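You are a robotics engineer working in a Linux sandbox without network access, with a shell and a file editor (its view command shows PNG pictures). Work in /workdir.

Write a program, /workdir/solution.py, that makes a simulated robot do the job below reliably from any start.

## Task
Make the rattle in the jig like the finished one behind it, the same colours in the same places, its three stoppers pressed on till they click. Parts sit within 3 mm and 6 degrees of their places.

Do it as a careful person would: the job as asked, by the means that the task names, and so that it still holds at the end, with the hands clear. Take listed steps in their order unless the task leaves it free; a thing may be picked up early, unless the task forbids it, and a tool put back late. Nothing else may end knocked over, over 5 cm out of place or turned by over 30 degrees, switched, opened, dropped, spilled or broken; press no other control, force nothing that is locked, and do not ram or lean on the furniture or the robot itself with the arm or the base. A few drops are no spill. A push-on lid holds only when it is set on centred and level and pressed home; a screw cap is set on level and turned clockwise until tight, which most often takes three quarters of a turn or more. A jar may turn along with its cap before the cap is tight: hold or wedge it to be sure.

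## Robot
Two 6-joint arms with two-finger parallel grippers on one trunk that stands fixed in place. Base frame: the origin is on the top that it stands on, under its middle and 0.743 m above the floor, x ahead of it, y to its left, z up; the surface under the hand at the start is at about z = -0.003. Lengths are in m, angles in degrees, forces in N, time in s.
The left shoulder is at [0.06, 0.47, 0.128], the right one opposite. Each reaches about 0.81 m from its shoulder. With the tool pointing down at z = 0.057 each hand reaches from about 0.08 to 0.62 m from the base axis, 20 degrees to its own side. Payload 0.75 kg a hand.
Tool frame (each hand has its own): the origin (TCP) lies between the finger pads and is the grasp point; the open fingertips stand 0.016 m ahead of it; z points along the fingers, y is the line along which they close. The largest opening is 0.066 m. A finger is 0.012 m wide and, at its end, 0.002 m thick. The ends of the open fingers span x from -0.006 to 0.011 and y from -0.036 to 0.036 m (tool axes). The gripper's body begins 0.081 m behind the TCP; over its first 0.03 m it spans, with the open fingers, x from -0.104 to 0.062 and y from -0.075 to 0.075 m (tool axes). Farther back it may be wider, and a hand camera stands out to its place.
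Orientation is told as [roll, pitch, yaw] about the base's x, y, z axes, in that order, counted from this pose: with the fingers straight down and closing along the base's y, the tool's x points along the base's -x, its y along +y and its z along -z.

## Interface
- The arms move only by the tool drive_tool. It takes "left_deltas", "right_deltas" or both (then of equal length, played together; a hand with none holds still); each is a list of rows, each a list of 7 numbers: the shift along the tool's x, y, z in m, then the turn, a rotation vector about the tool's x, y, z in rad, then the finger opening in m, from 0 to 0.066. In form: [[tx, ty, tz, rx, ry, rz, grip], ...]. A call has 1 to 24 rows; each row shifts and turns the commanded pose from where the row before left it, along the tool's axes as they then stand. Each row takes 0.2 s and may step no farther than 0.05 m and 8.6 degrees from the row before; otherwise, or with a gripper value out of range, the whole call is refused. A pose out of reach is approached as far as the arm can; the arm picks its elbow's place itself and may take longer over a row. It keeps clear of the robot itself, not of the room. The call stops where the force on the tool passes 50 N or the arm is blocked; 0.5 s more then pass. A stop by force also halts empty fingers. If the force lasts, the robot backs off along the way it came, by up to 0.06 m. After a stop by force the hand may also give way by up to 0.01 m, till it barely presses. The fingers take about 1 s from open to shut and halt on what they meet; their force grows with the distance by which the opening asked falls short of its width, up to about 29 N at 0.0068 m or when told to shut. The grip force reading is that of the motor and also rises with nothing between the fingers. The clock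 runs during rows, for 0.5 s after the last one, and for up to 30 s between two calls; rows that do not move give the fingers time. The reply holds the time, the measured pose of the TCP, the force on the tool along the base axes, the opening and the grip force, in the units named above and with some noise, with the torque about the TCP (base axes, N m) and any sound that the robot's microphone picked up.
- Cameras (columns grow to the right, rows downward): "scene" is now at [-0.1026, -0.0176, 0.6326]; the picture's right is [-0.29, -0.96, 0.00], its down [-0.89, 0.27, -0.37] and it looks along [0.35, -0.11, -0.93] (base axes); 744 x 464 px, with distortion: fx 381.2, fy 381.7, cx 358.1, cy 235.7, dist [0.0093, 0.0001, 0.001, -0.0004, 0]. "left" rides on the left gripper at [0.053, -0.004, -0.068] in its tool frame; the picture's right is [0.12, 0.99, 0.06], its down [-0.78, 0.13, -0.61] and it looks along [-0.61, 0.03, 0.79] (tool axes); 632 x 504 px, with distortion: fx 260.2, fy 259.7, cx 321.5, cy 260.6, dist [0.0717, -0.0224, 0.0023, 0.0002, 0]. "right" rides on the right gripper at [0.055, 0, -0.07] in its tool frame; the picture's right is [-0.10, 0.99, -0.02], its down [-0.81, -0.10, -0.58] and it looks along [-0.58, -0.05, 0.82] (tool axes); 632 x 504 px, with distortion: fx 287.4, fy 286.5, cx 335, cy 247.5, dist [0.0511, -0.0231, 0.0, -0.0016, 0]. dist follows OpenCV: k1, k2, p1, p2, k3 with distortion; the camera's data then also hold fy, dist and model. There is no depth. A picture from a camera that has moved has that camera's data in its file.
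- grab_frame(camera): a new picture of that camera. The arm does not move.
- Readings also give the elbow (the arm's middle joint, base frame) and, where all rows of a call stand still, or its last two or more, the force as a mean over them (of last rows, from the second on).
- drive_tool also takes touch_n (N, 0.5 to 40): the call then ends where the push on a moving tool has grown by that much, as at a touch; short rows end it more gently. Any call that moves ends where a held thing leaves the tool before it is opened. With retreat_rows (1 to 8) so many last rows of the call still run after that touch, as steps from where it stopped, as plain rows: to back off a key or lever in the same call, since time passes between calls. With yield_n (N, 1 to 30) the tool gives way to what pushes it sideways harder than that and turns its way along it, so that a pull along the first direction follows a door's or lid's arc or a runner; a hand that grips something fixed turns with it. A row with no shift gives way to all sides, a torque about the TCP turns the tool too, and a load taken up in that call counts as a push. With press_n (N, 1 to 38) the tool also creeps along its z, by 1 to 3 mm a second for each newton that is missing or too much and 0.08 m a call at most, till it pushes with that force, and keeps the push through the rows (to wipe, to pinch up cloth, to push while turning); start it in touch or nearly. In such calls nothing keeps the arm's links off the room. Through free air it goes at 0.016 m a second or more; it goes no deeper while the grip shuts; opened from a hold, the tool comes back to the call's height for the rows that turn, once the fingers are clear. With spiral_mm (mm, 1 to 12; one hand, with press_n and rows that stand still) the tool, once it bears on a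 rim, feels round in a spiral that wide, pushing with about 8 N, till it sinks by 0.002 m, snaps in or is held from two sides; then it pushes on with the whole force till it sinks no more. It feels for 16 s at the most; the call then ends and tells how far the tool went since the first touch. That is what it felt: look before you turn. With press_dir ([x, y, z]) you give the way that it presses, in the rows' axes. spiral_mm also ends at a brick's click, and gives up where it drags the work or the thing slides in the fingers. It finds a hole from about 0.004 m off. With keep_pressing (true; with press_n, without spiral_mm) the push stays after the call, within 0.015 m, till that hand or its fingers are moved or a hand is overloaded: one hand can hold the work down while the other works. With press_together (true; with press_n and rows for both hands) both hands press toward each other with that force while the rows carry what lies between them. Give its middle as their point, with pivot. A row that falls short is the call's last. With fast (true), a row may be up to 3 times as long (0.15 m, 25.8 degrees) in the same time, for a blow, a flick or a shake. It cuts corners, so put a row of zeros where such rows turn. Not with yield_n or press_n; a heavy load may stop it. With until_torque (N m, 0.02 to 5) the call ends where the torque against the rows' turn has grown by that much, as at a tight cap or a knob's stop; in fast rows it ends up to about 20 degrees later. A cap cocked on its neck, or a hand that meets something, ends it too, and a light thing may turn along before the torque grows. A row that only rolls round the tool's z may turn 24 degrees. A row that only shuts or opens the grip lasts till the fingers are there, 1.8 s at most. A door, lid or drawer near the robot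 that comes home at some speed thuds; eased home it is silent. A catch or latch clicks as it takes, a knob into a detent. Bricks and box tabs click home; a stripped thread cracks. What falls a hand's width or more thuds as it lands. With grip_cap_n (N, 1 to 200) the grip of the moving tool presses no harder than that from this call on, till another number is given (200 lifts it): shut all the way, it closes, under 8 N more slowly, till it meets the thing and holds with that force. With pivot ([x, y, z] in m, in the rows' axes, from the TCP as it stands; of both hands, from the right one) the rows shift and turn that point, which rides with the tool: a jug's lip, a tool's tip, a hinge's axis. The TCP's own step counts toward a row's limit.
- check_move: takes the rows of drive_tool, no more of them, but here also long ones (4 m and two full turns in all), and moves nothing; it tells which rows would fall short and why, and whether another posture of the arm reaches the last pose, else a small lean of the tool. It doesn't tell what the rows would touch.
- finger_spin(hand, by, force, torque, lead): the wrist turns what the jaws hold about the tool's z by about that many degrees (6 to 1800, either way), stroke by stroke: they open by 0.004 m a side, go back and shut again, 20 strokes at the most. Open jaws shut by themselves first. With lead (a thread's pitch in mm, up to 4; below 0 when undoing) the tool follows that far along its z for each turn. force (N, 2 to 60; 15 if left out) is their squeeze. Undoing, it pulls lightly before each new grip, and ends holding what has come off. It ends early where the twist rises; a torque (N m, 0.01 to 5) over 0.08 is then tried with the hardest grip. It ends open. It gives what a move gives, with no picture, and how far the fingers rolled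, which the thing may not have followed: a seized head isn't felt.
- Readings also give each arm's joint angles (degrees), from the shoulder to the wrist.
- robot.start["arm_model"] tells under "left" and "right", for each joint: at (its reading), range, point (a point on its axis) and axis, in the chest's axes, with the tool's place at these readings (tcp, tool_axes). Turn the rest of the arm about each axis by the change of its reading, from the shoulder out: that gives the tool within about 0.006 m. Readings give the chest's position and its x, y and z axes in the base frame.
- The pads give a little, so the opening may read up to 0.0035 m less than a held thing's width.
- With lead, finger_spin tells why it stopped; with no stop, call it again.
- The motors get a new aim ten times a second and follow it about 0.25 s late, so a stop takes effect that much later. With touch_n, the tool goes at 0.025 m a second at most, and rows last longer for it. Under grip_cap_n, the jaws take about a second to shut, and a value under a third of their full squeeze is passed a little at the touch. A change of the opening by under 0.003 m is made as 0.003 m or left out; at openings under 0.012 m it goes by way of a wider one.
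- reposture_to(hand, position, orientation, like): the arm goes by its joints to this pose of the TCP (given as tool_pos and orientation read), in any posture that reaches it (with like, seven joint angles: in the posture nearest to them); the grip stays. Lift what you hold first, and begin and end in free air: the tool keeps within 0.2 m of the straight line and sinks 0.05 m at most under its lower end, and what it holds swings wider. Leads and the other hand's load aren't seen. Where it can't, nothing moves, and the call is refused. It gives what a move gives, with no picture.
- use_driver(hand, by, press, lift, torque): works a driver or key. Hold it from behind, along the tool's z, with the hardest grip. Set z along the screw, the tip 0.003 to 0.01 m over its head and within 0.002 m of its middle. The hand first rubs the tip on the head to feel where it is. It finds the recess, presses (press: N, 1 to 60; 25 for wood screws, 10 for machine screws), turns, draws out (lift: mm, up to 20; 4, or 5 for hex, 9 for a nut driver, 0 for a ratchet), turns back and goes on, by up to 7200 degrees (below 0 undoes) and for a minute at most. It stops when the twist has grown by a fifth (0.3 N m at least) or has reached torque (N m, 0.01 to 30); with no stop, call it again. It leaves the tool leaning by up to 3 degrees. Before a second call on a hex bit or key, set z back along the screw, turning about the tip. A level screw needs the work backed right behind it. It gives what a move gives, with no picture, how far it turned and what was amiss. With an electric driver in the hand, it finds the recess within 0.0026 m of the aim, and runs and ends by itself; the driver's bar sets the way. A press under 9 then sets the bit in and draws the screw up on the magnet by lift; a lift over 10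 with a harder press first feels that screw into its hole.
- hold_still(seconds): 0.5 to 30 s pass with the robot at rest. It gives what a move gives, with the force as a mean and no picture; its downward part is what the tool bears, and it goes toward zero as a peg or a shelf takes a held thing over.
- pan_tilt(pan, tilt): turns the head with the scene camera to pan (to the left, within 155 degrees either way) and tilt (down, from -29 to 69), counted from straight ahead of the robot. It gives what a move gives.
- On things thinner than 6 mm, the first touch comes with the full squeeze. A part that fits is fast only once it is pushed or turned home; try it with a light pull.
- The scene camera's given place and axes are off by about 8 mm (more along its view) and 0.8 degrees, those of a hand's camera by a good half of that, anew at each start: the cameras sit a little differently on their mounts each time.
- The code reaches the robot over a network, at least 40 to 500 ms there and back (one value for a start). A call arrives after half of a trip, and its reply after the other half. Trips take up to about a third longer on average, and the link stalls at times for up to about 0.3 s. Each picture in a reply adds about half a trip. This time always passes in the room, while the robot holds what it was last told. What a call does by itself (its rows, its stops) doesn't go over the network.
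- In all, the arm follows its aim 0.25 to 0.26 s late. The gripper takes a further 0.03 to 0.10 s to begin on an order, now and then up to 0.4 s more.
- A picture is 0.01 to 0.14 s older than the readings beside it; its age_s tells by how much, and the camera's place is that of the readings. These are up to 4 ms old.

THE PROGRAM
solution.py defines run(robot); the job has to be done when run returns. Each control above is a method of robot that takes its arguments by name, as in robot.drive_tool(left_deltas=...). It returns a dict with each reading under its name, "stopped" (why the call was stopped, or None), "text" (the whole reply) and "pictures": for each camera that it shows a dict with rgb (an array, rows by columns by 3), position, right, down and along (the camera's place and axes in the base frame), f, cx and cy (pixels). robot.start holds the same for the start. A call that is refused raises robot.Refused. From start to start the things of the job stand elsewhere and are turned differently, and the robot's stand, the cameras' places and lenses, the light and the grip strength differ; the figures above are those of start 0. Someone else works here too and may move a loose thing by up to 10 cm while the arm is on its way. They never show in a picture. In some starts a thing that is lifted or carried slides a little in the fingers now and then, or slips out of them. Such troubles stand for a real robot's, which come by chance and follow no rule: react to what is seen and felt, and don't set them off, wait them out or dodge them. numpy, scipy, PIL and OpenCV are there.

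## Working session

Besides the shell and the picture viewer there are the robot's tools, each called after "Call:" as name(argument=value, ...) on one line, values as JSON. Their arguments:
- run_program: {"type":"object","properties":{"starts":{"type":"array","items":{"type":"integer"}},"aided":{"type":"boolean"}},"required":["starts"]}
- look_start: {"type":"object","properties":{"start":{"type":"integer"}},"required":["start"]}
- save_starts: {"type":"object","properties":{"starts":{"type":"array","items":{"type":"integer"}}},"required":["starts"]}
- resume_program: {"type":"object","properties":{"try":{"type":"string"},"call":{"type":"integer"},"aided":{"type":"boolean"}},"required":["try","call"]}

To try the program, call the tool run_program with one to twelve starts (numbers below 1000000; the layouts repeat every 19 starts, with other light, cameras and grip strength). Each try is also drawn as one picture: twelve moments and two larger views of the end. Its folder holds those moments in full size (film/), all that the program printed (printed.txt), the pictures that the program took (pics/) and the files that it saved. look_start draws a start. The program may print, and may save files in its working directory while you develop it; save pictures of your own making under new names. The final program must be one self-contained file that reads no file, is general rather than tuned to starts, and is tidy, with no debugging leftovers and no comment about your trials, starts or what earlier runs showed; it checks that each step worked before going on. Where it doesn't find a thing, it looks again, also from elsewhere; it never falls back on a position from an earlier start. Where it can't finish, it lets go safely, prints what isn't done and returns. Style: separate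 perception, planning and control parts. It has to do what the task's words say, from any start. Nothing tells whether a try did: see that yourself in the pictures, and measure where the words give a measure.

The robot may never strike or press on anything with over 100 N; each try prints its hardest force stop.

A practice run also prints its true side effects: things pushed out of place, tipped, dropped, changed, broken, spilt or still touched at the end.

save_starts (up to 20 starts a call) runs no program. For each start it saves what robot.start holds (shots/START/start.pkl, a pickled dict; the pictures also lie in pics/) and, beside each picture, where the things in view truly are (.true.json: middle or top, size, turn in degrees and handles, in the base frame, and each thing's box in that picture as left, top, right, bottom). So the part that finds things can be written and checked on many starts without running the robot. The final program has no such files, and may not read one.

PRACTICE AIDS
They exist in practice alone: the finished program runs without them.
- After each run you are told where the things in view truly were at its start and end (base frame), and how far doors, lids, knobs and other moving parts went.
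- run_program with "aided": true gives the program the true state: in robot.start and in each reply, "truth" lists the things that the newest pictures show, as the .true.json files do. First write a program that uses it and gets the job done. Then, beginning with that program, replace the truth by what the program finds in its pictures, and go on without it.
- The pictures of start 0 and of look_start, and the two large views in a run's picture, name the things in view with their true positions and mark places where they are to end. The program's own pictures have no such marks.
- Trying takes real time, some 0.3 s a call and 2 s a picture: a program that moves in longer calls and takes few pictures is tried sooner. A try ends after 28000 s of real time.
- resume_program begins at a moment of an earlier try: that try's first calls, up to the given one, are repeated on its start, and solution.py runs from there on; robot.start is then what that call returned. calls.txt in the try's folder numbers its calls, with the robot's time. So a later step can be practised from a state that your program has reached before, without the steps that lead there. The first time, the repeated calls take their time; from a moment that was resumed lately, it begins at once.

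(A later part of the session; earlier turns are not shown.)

```bash
cd /workdir && wc -l src/* && cat src/20_things.py src/30_views.py
```

```text
  141 src/10_geometry.py
  105 src/20_things.py
  177 src/30_views.py
  247 src/32_jig.py
  165 src/34_parts.py
  157 src/36_bench.py
  242 src/40_planning.py
  141 src/50_control.py
  424 src/60_job.py
 1799 total
# ======================================================================================
# The shapes of things
# ======================================================================================

# The jig's frame: x from the handle to the far pin, y toward the finished rattle, z from the
# table. The jig, the boards and the parts share one scale factor, which is measured.
PIN_X = np.array([-21.0, 44.0, 109.0]) * MM
PIN_RADIUS = 2.0 * MM
PIN_TOP = 63.2 * MM
PADDLE_TOP = 22.0 * MM
PLATE = np.array([[-158, -44.6, 0], [158, 44.6, 10.1]]) * MM
RAILS = np.array([[[-35.4, -35.7, 10.1], [123.5, -22.7, 18.9]], [[-35.4, 22.7, 10.1], [123.5, 35.7, 18.9]],
                  [[135, -21.8, 10.1], [147.4, 21.8, 18.9]], [[-148.2, -21.8, 10.1], [-135, 21.8, 18.9]]]) * MM
STICK = np.array([[[-44.5, -22.7, 10.1], [135, 22.7, 22]], [[-135, -13, 10.1], [-44.5, 13, 22]]]) * MM
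PINS = np.array([[[x - PIN_RADIUS, -PIN_RADIUS, PADDLE_TOP], [x + PIN_RADIUS, PIN_RADIUS, PIN_TOP]]
                 for x in PIN_X])
REST = np.array([-66 * MM, 0, PADDLE_TOP])  # a bottle top that lies here overhangs the handle on both sides
SCREWS = np.array([[x, y, 11.0] for x in (-145.6, 145.6) for y in (-35.0, 35.0)]) * MM
SCREW_RADIUS = 3.7 * MM
BOARD = np.array([[-90, -60, 0], [90, 60, 12]]) * MM
BOARD_PEGS = np.array([[x, y, 12] for x in (-60, 0, 60) for y in (-30, 30)]) * MM


class Shape:
    """A convex body around its origin; ring is the radius of a white ring on its top."""

    def __init__(self, name, points, ring=None):
        self.name, self.points, self.ring = name, points, ring
        self.radius, self.half = points[:, 0].max(), points[:, 2].max()


def lathed(*rings):
    return np.vstack([circle(radius * MM, height * MM) for radius, height in rings])


CAP = Shape("bottle top", lathed((15.4, -3.25), (13.3, 3.25)), ring=9.85 * MM)
BEAD = Shape("bead", lathed((7.1, -8), (8.6, -4), (8.6, 4), (7.1, 8)))
STOPPER = Shape("stopper", lathed((7.9, -8), (8, 4.6), (5, 8)))
SHAPES = {"red": CAP, "yellow": CAP, "green": CAP, "white": BEAD, "black": BEAD, "blue": BEAD,
          "orange": STOPPER, "sunlit orange": STOPPER, "shaded white": BEAD, "wood": Shape("board", corners(BOARD))}
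LOOKS = list(SHAPES)[:8]  # how loose parts may look; the last word is the colour
PIN = lathed((2.0, 22.0), (2.0, 60.7), (0.8, 63.2))
LAYERS = (CAP, BEAD, CAP, STOPPER)
SEATS = np.array([25.25, 36.5, 42.1, 62.8]) * MM  # the heights of the layers' middles

# The finished rattle leans back on its stand; the stand's frame lies on the table under it.
STAND = np.array([[[-172, -46, 0], [172, 66, 92]], [[-162, -28, 0], [162, 72, 156]]]) * MM
BEYOND_STAND = np.array([[-2000, 200, 0], [2000, 2000, 2000]]) * MM  # the hands keep out of it
ON_STAND = frame(turn(x=-20 * DEG), [0, 0, 109 * MM]) @ frame(origin=[0, 0, -40.5 * MM])


@dataclass(eq=False)
class Thing:
    """A part or a board. Its pose holds the scale, and its z runs from foot to top."""

    colour: str
    pose: np.ndarray
    score: float = 0.0
    spread: np.ndarray = field(default_factory=lambda: np.zeros((3, 3)))  # the covariance of its place

    @property
    def shape(self):
        return SHAPES[self.colour]

    @property
    def centre(self):
        return self.pose[:3, 3]

    @property
    def axis(self):
        return unit(self.pose[:3, 2])

    @property
    def radius(self):
        return self.shape.radius * length(self.pose[:3, 0])

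    @property
    def half(self):
        return self.shape.half * length(self.pose[:3, 0])

    @property
    def points(self):
        return apply(self.pose, self.shape.points)

    def seen_in(self, pose):
        """The same thing in another frame, in which the present one has this pose."""
        return Thing(self.colour, pose @ self.pose, self.score, pose[:3, :3] @ self.spread @ pose[:3, :3].T)


# A finger in the tool's frame, with y counted outward from its gripping face.
MAX_OPENING = 0.066
TIP_Z = 16.0 * MM
TIP_FRONT = np.array([7.8 * MM, 0.0, TIP_Z])
TIP_BACK = np.array([-2.3 * MM, 0.0, TIP_Z])
TIP_OUTER = TIP_FRONT + [0.0, 1.4 * MM, 0.0]
BACK_EDGE = np.array([-0.159, 0.0, -1.0])
OUTER_EDGE = np.array([0.266, 0.260, -1.0])
BLADE = np.array([TIP_FRONT, TIP_BACK, TIP_OUTER, TIP_BACK + 0.085 * BACK_EDGE,
                  TIP_OUTER + 0.075 * OUTER_EDGE])
KNUCKLE = corners(np.array([[-10, 4, -62], [22, 36, -26]]) * MM)

# The robot's fixed parts, in the base frame: the arms' plates and housings, and the head's post.
ROBOT = np.array([[[-205, 360, 0], [170, 580, 12]], [[-190, 395, 0], [135, 545, 110]],
                  [[-205, -580, 0], [170, -360, 12]], [[-190, -545, 0], [135, -395, 110]],
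                  [[-52, -52, 0], [52, 52, 50]], [[-110, -32, 0], [34, 32, 400]]]) * MM
# ======================================================================================
# Perception: pictures and edge fitting
# ======================================================================================


class View:
    """A picture with its lens; pose is the best known place of its camera."""

    def __init__(self, name, picture):
        self.name = name
        self.rgb = np.asarray(picture["rgb"], np.float32)
        self.focal = np.array([picture["f"], picture.get("fy", picture["f"])])
        self.centre = np.array([picture["cx"], picture["cy"]])
        self.distortion = np.array(picture.get("dist", np.zeros(5)), float)
        axes = np.transpose([picture["right"], picture["down"], picture["along"]])
        self.nominal = frame(Rotation.from_matrix(axes).as_matrix(), picture["position"])
        self.pose = self.nominal
        self.hidden = np.zeros(self.rgb.shape[:2], np.uint8)
        self.joints = self.tool = self.opening = None
        self.cache = {}

    def pixels(self, points):
        """Where points given in the camera's frame appear."""
        flat = points[..., :2] / np.maximum(points[..., 2:], 0.01)
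        x, y = np.moveaxis(np.clip(flat, -2, 2), -1, 0)
        k1, k2, p1, p2, k3 = self.distortion
        r2 = np.minimum(x * x + y * y, 2.5)
        gain = 1 + r2 * (k1 + r2 * (k2 + r2 * k3))
        skew = np.stack([2 * p1 * x * y + p2 * (r2 + 2 * x * x), 2 * p2 * x * y + p1 * (r2 + 2 * y * y)], -1)
        return (flat * gain[..., None] + skew) * self.focal + self.centre

    def project(self, points):
        """Where points given in the base frame appear."""
        return self.pixels(apply(invert(self.pose), points))

    def sample(self, pixels, image=None):
        image = self.rgb if image is None else image
        grid = np.asarray(pixels, np.float32).reshape(len(pixels), -1, 2)
        values = cv2.remap(image, grid, None, cv2.INTER_LINEAR, borderMode=cv2.BORDER_REPLICATE)
        return values.reshape(pixels.shape[:-1] + image.shape[2:])

    def shows(self, pixels):
        """Which pixels lie well inside the picture and are not hidden."""
        inside = (pixels > 4).all(-1) & (pixels < np.array(self.hidden.shape[::-1]) - 5).all(-1)
        central = length((pixels - self.centre) / self.focal) < 1.4
        return inside & central & (self.sample(pixels, self.hidden) == 0)

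    def hide(self, points, margin=3):
        """Mark the picture of a convex body as of no use."""
        points = apply(invert(self.pose), points)
        front, behind = points[points[:, 2] > 0.01][:, None], points[points[:, 2] <= 0.01]
        cut = front + (behind - front) * (front[..., 2:] - 0.01) / (front - behind)[..., 2:]
        if len(front):
            hull = cv2.convexHull(np.round(self.pixels(np.vstack([*front, *cut]))).astype(np.int32))
            cv2.fillConvexPoly(self.hidden, hull, 255)
            cv2.polylines(self.hidden, [hull], True, 255, 2 * margin + 1)

    def without(self, bodies, margin=3):
        """A copy of this view in which more convex bodies are hidden."""
        other = object.__new__(View)
        other.__dict__.update(self.__dict__, hidden=self.hidden.copy())
        for points in bodies:
            other.hide(points, margin)
        return other


def warmth(colours):
    """Positive on wood, near zero on grey, negative on the table."""
    return (colours[..., 0] - colours[..., 2]) / (colours[..., 0] + colours[..., 2] + 20)


def brightness(colours):
    return np.log(colours.mean(-1) + 12)


def glare(colours):
    """Near 1 where the sun bleaches a warm colour."""
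    return (colours[..., 0] / 255) ** 4


def chroma(colours):
    """Red against green and green against blue: much the same in light and in shade."""
    return (colours[..., :2] - colours[..., 1:]) / (colours[..., :2] + colours[..., 1:] + 16)


def silhouette(points, eye, count):
    """Evenly spread points on the outline of a convex body that is seen from the eye."""
    rays = (points - eye) @ turn_between(-UP, unit(points.mean(0) - eye))
    flat = rays[:, :2] / rays[:, 2:]
    order = cv2.convexHull(flat.astype(np.float32), returnPoints=False)[:, 0]
    order = np.r_[order, order[0]]
    way = np.r_[0, np.cumsum(length(np.diff(flat[order], axis=0)))]
    return np.stack([np.interp(np.arange(count) / count * way[-1], way, values) for values in points[order].T], 1)


def outward_normals(to_pixels, points, tangents, outward):
    """The unit normals of an outline in the picture."""
    here = to_pixels(points)
    normals = unit((to_pixels(points + 1e-4 * tangents) - here)[:, ::-1] * [-1, 1])
    return normals * np.sign(((to_pixels(points + 1e-4 * outward) - here) * normals).sum(1))[:, None]


def profiles(view, pixels, normals, reach):
    """The colours along each normal, pixel by pixel."""
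    lines = pixels[:, None] + normals[:, None] * np.arange(-reach, reach + 1)[:, None]
    along = (normals[:, ::-1] * [-1, 1])[:, None]
    return sum(view.sample(lines + side * along) for side in (-1, 0, 1)) / 3


def summit(values, peak):
    """The place of each row's peak, to a fraction of a column."""
    before, top, after = (values[np.arange(len(peak)), peak + k] for k in (-1, 0, 1))
    return peak + np.clip(0.5 * (after - before) / np.maximum(2 * top - before - after, 1e-3), -1, 1)


def find_edges(view, pixels, normals, reach, inwardness, any_step=0.0):
    """Search along each normal for the step from inside to outside: its place and its strength."""
    colours = profiles(view, pixels, normals, reach + 3)
    level, logs = (uniform_filter1d(values, 3, 1) for values in (inwardness(colours), np.log(colours + 30)))
    drop = level[:, 1:-5] - level[:, 5:-1] + any_step * length(logs[:, 2:-4] - logs[:, 4:-2])
    best = (drop * np.exp(-0.35 * np.linspace(-1, 1, 2 * reach + 1) ** 2)).argmax(1)
    rows = np.arange(len(best))
    slope = length(colours[:, 2:] - colours[:, :-2])
    peak = best + 1 + slope[rows[:, None], best[:, None] + [1, 2, 3]].argmax(1)
    return pixels + normals * (summit(slope, peak) - reach - 2)[:, None], drop[rows, best]


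def find_ridges(view, pixels, normals, reach):
    """Search along each normal for a thin white line: its place and its strength."""
    level = uniform_filter1d(profiles(view, pixels, normals, reach + 4).min(-1), 3, 1)
    ridge = level[:, 3:-3] - (level[:, :-6] + level[:, 6:]) / 2
    peak = 1 + ridge[:, 1:-1].argmax(1)
    strength = (level[:, 3:-3] + 30) / (np.maximum(level[:, :-6], level[:, 6:]) + 30) - 1
    return pixels + normals * (summit(ridge, peak) - reach - 1)[:, None], strength[np.arange(len(peak)), peak]


def solve(residuals, values, mean, covariance, tolerance, rounds=3):
    """Robust least squares with a Gaussian prior: the best values and their covariance."""
    prior = invert(covariance)
    for _ in range(rounds):
        errors = residuals(values)
        slopes = np.stack([residuals(values + step) - errors for step in 1e-6 * np.eye(len(values))], 1) / 1e-6
        change = np.zeros(len(values))
        for _ in range(4):
            weighted = slopes.T / (1 + ((errors + slopes @ change) / tolerance) ** 2)
            information = weighted @ slopes + prior
            change = -np.linalg.solve(information, weighted @ errors + prior @ (values - mean))
        values = values + change
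    return values, invert(information)


@dataclass
class Fit:
    values: np.ndarray
    covariance: np.ndarray
    matched: int = 0
    tried: int = 1

    @property
    def quality(self):
        return self.matched / self.tried


def fit_outline(measure, values, mean, covariance, reaches):
    """Fit a model to edges that are sought ever closer to it.

    measure(values, reach) gives the number of edge points sought and a function that tells, for
    any values, by how many pixels the model misses those that were found.
    """
    fit = Fit(values, covariance)
    for reach in reaches:
        tried, residuals = measure(fit.values, reach)
        if tried < 8:
            return Fit(values, covariance)
        best, spread = solve(residuals, fit.values, mean, covariance, max(0.6, reach / 4), rounds=2)
        fit = Fit(best, spread, int((abs(residuals(best)) < 1.0).sum()), tried)
    return fit
```

```bash
cd /workdir && cat src/34_parts.py src/36_bench.py
```

```text
# ======================================================================================
# Perception: the parts
# ======================================================================================


def likeness(colour, colours):
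    """How much like a thing of this colour pixels look: about 1 more on it than beside it."""
    red, green = np.moveaxis(chroma(colours), -1, 0)
    blue = np.maximum(-2 * (red + green) - 0.4, 0)
    if colour == "white":
        return 0.7 * np.log(colours.min(-1) + 12) - 0.8 * np.maximum(red + green, 0)
    if colour in ("black", "shaded white"):
        return -0.7 * np.log(colours.max(-1) + 12) - 0.7 * blue
    if colour == "sunlit orange":
        return 1.3 * glare(colours) + 0.8 * beyond_wood(likeness("orange", colours))
    bleached = np.clip((colours[..., :2].min(-1) - 195) / 80, 0, 0.4)
    level = {"red": 3 * (red - 0.7 * abs(green) - 0.04), "green": 4 * np.minimum(-red, green),
             "yellow": 2.5 * (green - 2 * abs(red)) + 0.2 + bleached, "blue": blue,
             "orange": 3.5 * np.minimum(red, 2 * green - red + 0.15) + 0.5, "wood": 4 * warmth(colours)}[colour]
    return np.maximum(level, 0)


def beyond_wood(level):
    """What is left of a likeness to orange when that of bare wood is taken off."""
    return np.maximum(level - 0.85, 0)


def likeness_picture(view, colour):
    if colour not in view.cache:
        view.cache[colour] = likeness(colour, cv2.GaussianBlur(view.rgb, (0, 0), 1.0))
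    return view.cache[colour]


def find_spots(view, colour, plane, half):
    """The places on a level plane that stand out like a part of this colour, the best first."""
    step = 2 * MM
    points = apply(plane, plane_grid(*half, step))
    pixels = view.project(points)
    level = view.sample(pixels, likeness_picture(view, colour))
    radius = SHAPES[colour].radius / step
    smooth = cv2.GaussianBlur(beyond_wood(level) if colour == "orange" else level, (0, 0), 0.8)
    rings = (circle(size, count=12)[:, :2] for size in (0.5 * radius, radius + 3.5))
    within, around = (np.sort([shift_image(smooth, way, order=0, mode="nearest") for way in ring], 0) for ring in rings)
    scores = (within[:9].mean(0) - around[7:11].mean(0)) * view.shows(pixels)
    peaks = (scores > 0.08) & (scores == cv2.dilate(scores, np.ones((2 * round(1.3 * radius) + 1,) * 2)))
    return sorted(zip(scores[peaks], points[peaks]), key=lambda spot: -spot[0])


def loop_in_picture(view, pose, loop):
    """The pixels of a closed loop given in a thing's frame, and its outward normals."""
    pixels = view.project(apply(pose, loop))
    normals = unit((np.roll(pixels, 1, 0) - np.roll(pixels, -1, 0))[:, ::-1] * [-1, 1])
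    return pixels, normals * np.sign(((pixels - pixels.mean(0)) * normals).sum())


def outline_of(view, shape, pose):
    return silhouette(shape.points, apply(invert(pose), view.pose[:3, 3]), 64 if shape.radius < 0.02 else 150)


def outline_contrast(view, thing, offsets=np.zeros((1, 1, 2))):
    """How much more like a thing it looks just inside its outline than outside, for each shift of it."""
    pixels, normals = loop_in_picture(view, thing.pose, outline_of(view, thing.shape, thing.pose))
    level = likeness_picture(view, thing.colour)
    inside, outside = (view.sample(pixels + offsets + way * normals, level) for way in (-3, 3))
    shown = view.shows(pixels + offsets)
    return (np.clip(inside - outside, -0.5, 0.5) * shown).sum(1) / np.maximum(shown.sum(1), 0.6 * len(pixels))


def fit_thing(view, thing, turns, shifts, search):
    """Fit a thing to a view: the thing in its new pose, scored by the share of its outline that is met.

    turns and shifts tell by how much it may have moved, about and along the base's axes; search is
    how far away it is looked for. Blur and glare swell an outline, so that is fitted as well.
    """
    shape = thing.shape

    def posed(values):
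        return frame(turn(*values[:3]) @ thing.pose[:3, :3], thing.centre + values[3:6])

    def edges(pixels, normals, reach):
        return find_edges(view, pixels, normals, reach, lambda colours: likeness(thing.colour, colours), 0.4)

    def measure(values, reach):
        loops = [(outline_of(view, shape, posed(values)), edges, 0.5 if shape.ring else 1.0, 1)]
        if shape.ring and unit(apply(invert(posed(values)), view.pose[:3, 3]))[2] > 0.35:
            loops.append((circle(shape.ring, shape.half, 32), functools.partial(find_ridges, view), 2.0, 0))
        tried, matches = 0, []
        for points, finder, weight, swelling in loops:
            pixels, normals = loop_in_picture(view, posed(values), points)
            found, strength = finder(pixels + swelling * values[6] * normals, normals, reach)
            used = view.shows(pixels) & (strength > 0.07)
            tried += view.shows(pixels).sum()
            matches.append((points[used], found[used], weight * normals[used], np.full(used.sum(), weight * swelling)))
        points, found, normals, swelling = (np.concatenate(column) for column in zip(*matches))
        return tried, lambda v: ((view.project(apply(posed(v), points)) - found) * normals).sum(1) + swelling * v[6]

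    if apply(invert(view.pose), thing.centre)[2] < 0.03:
        return Thing(thing.colour, thing.pose)
    span = search * view.focal[0] / length(thing.centre - view.pose[:3, 3])
    offsets = plane_grid(span, span, 2)[..., :2].reshape(-1, 1, 2)
    scores = outline_contrast(view, thing, offsets) * (1 - 0.15 * length(offsets[:, 0]) / (span + 2))
    outline = outline_of(view, shape, thing.pose)
    expected = view.project(apply(thing.pose, outline))
    target, weights = expected + offsets[scores.argmax()], view.shows(expected)[:, None] / 3
    start = np.r_[np.zeros(6), 0.8 * (thing.colour == "white")]
    covariance = np.diag(np.r_[turns * np.ones(3), shifts * np.ones(3), 0.7] ** 2)
    covariance[3:6, 3:6] += thing.spread
    rough, _ = solve(lambda v: ((view.project(apply(posed(v), outline)) - target) * weights).ravel(),
                     start, start, covariance, 100.0)
    fit = fit_outline(measure, rough, start, covariance, (7, 5, 3, 3))
    return Thing(thing.colour, posed(fit.values), fit.matched / max(fit.tried, 30), fit.covariance[3:6, 3:6])


def refit(view, part, turns, shifts, search):
    """A known part fitted anew, where it is expected or a little way off, or None."""
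    best = Thing(part.colour, part.pose)
    for look, span in itertools.product([look for look in SHAPES if look.endswith(part.colour)], (search, 0)):
        found = fit_thing(view, replace(part, colour=look), turns, shifts, span)
        if found.score > best.score and outline_contrast(view, found)[0] > 0.04:
            best = replace(found, colour=part.colour)
        if best.score > 0.85:
            break
    return best if best.score > 0.5 else None


def inner_pixels(view, part):
    pixels = view.project(apply(part.pose, outline_of(view, part.shape, part.pose)))
    return np.vstack([pixels + share * (pixels.mean(0) - pixels) for share in (0.15, 0.35, 0.55)])


def mere_ring(view, bead):
    """Whether what was fitted as a bead is only the ring on a bottle top, with that top's colour inside it."""
    colours = view.sample(inner_pixels(view, bead))
    return np.median(length(chroma(colours)) - likeness("blue", colours)) > 0.18


def recognised(view, part):
    """How surely a fitted outline is a part of its colour: up to 1, or 0 if too doubtful."""
    inside = inner_pixels(view, part)
    sureness = (part.score + outline_contrast(view, part)[0]) / 1.5
    needed = 0.77 if abs(part.axis[2]) < 0.98 else 0.62 if part.shape is BEAD else 0.7
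    if sureness < needed or view.shows(inside).mean() < 0.6:
        return 0
    colours = view.sample(inside[view.shows(inside)])
    hue, shaded_side = np.median(warmth(colours)), beyond_wood(np.percentile(likeness("orange", colours), 95))
    bluer_than_table = hue < np.percentile(warmth(view.rgb[::4, ::4]), 15) - 0.05
    return sureness * {"blue": bluer_than_table, "black": hue < 0.2 and not bluer_than_table, "white": abs(hue) < 0.14,
                       "orange": hue > 0.3, "sunlit orange": hue > 0.16 and shaded_side > 0.2}.get(part.colour, True)


def locate_part(view, colour, point, scale, fallen):
    """The part that stands or lies near a point, or None. Only one that may have fallen is tried upside down."""
    def fitted(rotation, turns):
        return fit_thing(view, Thing(colour, frame(rotation * scale, point)), np.radians(turns), 10 * MM, 7 * MM)

    best = fitted(np.eye(3), 1.5)
    if best.score < 0.9 and colour != "sunlit orange":  # lying, that would pass for a piece of wood
        tilt, turns = (18, 6) if SHAPES[colour] is CAP else (90, [1.5, 1.5, 25])
        others = [(fitted(turn(z=angle * DEG) @ turn(y=tilt * DEG), turns), 0.08) for angle in range(0, 360, 40)]
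        if fallen and SHAPES[colour] is not BEAD:
            others.append((fitted(turn(y=np.pi), 1.5), 0.16 if SHAPES[colour].ring else 0.08))
        other, handicap = max(others, key=lambda entry: entry[0].score - entry[1])
        best = other if other.score > max(best.score + handicap, 0.7) else best
    best.score = recognised(view, best) * (abs(best.centre - point)[2] < 25 * MM)
    return best if best.score else None
# ======================================================================================
# Perception: the map of the table
# ======================================================================================

SEEN_ONCE, SEEN_TWICE, JUST_HANDLED = 1, 2, 4  # added to the score of a part on the map


def name_colour(shape, colours, stopper):
    """The name of a part's colour, by samples of it; a stopper in the same light tells how bright white would be."""
    if shape is CAP:
        hues, tints = {"red": 0 * DEG, "yellow": 78 * DEG, "green": 140 * DEG}, chroma(colours)
        return min(hues, key=lambda name: abs(wrap(heading(length(tints) @ tints) - hues[name])))
    colour, bright = np.percentile(colours, 40, 0), np.median(stopper, 0).max()
    if likeness("blue", colour) > 0.2 and colour.max() > 0.3 * bright:
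        return "blue"
    return "white" if colour.min() > 0.45 * bright else "black"


class Bench:
    """What is known of the things on the table."""

    def __init__(self, calibration):
        self.calibration = calibration
        self.stand_from_jig = None
        self.boards = []
        self.parts = []  # the loose ones, and spots that may be some
        self.missing = None  # the colour of a part that is not where it should be

    @property
    def ground(self):
        """The jig's frame without its scale."""
        jig = self.calibration.jig()
        return frame(jig[:3, :3] / self.calibration.scale, jig[:3, 3])

    @property
    def stand(self):
        return self.ground @ self.stand_from_jig

    @property
    def rest(self):
        """The frame of the place on the handle where a bottle top changes hands."""
        return self.calibration.jig() @ self.calibration.stick() @ frame(origin=REST)

    def find_stand(self, view):
        """Look behind the jig for the row of three stoppers on the finished rattle."""
        known = self.stand_from_jig is not None
        around = self.stand_from_jig if known else frame(origin=[0, 0.25, 0])
        shifts = plane_grid(*(0.03, 0.04) if known else (0.1, 0.07), 2 * MM)
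        blur = 1.0 if view.name == "scene" else 5.0
        level = cv2.GaussianBlur(beyond_wood(likeness_picture(view, "orange")), (0, 0), blur)

        def orange(pin, aside):
            point = apply(around @ ON_STAND @ seat(pin, 3), [aside, 0, 0])
            return view.sample(view.project(apply(self.ground, point + shifts)), level)

        scores = np.cbrt(np.prod([np.maximum(orange(pin, 0) - (orange(pin, 0.025) + orange(pin, -0.025)) / 2, 0)
                                  for pin in range(3)], 0))
        if scores.max() > 0.15:
            self.stand_from_jig = shifted(around, shifts.reshape(-1, 3)[scores.argmax()])
        return scores.max() > 0.15

    def read_pattern(self, view):
        """The finished rattle's colours, pin by pin from the bottom up, or None."""
        pattern = []
        for pin in range(3):
            guess = Thing("orange", self.stand @ ON_STAND @ seat(pin, 3))
            stopper = fit_thing(view, guess, 0.5 * DEG, 4 * MM, 10 * MM)
            front = heading(apply(invert(stopper.pose), view.pose[:3, 3])) + np.linspace(-1.1, 1.1, 21)
            colours = []
            for shape, height in zip(LAYERS, SEATS - SEATS[3] - [0, 3 * MM, 0, 0]):
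                points = [turn(z=angle) @ [0.95 * shape.radius, 0, height] for angle in front]
                pixels = view.project(apply(stopper.pose, points))
                if stopper.score < 0.5 or view.shows(pixels).mean() < 0.6:
                    return None
                colours.append(view.sample(pixels[view.shows(pixels)]))
            pattern.append((*(name_colour(LAYERS[k], colours[k], colours[3]) for k in range(3)), "orange"))
        return tuple(pattern)

    def open_table(self, view):
        """A copy of a view in which the stand above its foot, the robot's feet and the mounted parts are hidden."""
        feet = ROBOT[:5] + np.array([[1, 1, 0], [-1, -1, 0]]) * 9 * MM
        stand = np.maximum(STAND, [-np.inf, -np.inf, 30 * MM])
        bodies = [apply(self.stand, corners(box)) for box in stand] + [corners(box) for box in feet]
        return view.without(bodies + stack_bodies(self.calibration.jig(), self.calibration.filled), 1)

    def find_boards(self, view):
        jig = self.calibration.jig()
        view, self.boards = self.open_table(view).without([apply(jig, corners(PLATE))], 0), []
        for _ in range(2):
            score, pose = match_from_above(view, BOARD[None], [1], jig, 0.55, np.arange(0, 180, 4) * DEG)
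            if score > 0.65:
                board = fit_thing(view, Thing("wood", pose), [1e-4, 1e-4, 3 * DEG], [0.01, 0.01, 1e-4], 4 * MM)
                self.boards.append(board)
                view.hide(board.points, 0)
        return len(self.boards) == 2

    def spot_parts(self, view):
        """Take the likeliest spots of each colour in a head camera's view for the loose parts."""
        view = self.open_table(view)
        plane = frame(origin=[0.2, 0, self.calibration.table + 14 * MM])
        self.parts = [Thing(colour, frame(np.eye(3) * self.calibration.scale, point), min(score, 1.0))
                      for colour in LOOKS[:7] for score, point in find_spots(view, colour, plane, (0.45, 0.68))[:4]]

    def examine(self, views, point):
        """Bring the map up to date around a point by two views from near by; gives the parts seen in both."""
        views = [self.open_table(view) for view in views]
        for number, board in enumerate(self.boards):
            if length(board.centre - point) < 0.16:
                found = fit_thing(views[0], board, [1e-4, 1e-4, 3 * DEG], [0.01, 0.01, 2 * MM], 20 * MM)
                found.pose[2, 3] = self.calibration.table
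                self.boards[number] = found if found.score > 0.6 else board
        plane = frame(origin=[*point[:2], self.calibration.table + 14 * MM])
        seen = []
        for look, (first, second) in itertools.product(LOOKS, (views, views[::-1])):
            colour = look.split()[-1]
            for score, spot in find_spots(first, look, plane, (0.15, 0.15))[:4]:
                known = [part.score for part in seen
                         if part.colour == colour and length((part.centre - spot)[:2]) < 12 * MM]
                if max(known, default=0) > SEEN_TWICE + 0.88 * (look == colour) or score < 0.12:
                    continue
                part = locate_part(first, look, spot, self.calibration.scale, colour == self.missing)
                if part is not None:
                    again = fit_thing(second, part, np.radians([1.5, 1.5, 10]), 0.7 * MM, 12 * MM)
                    sureness = recognised(second, again)
                    again.score, part.score = SEEN_TWICE + (part.score + sureness) / 2, SEEN_ONCE + part.score
                    seen.append(replace(again if sureness else part, colour=colour))
        unseen = [part for part in self.parts if length(part.centre - point) > 0.1 or not any(
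            view.shows(view.project(part.centre + circle(part.radius + 5 * MM))).all() for view in views)]
        self.parts = []
        for part in sorted(seen, key=lambda part: -part.score) + unseen:
            if all(length(part.centre - other.centre) > 13 * MM for other in self.parts):
                self.parts.append(part)
        return [part for part in self.parts if part in seen and part.score > SEEN_TWICE]

    def obstacles(self, spare=None):
        """All that stands on the table, but for one part, as rows of x, y, yaw, half sizes, rounding and top.

        A doubtful spot on the jig is taken for a piece of the jig.
        """
        def block(pose, box):
            middle, half = apply(pose, box.mean(0)), length(pose[:3, 0]) * (box[1] - box[0]) / 2
            return [*middle[:2], heading(pose[:, 0]), *half[:2], 0, middle[2] + half[2]]

        def post(point, radius, height):
            return [*point[:2], 0, 0, 0, radius, point[2] + height]

        jig = self.calibration.jig()
        rows = [block(np.eye(4), box) for box in ROBOT] + [block(jig, box) for box in JIG_BOXES]
        rows += [post(arm.shoulder, 0.075, 0.17) for arm in self.calibration.kinematics.values()]
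        rows += [block(self.stand, box) for box in (*STAND, BEYOND_STAND)]
        rows += [post(body.mean(0), np.ptp(body[:, 0]) / 2, np.ptp(body[:, 2]) / 2)
                 for body in stack_bodies(jig, self.calibration.filled)]
        for board in self.boards:
            rows += [block(board.pose, BOARD)] + [post(peg, 2 * MM, 6 * MM) for peg in apply(board.pose, BOARD_PEGS)]
        rows += [post(part.centre, part.radius, part.half) for part in self.parts if part is not spare
                 and (part.score > SEEN_TWICE or (abs(apply(invert(jig), part.centre)) > PLATE[1])[:2].any())]
        return np.array(rows)
```

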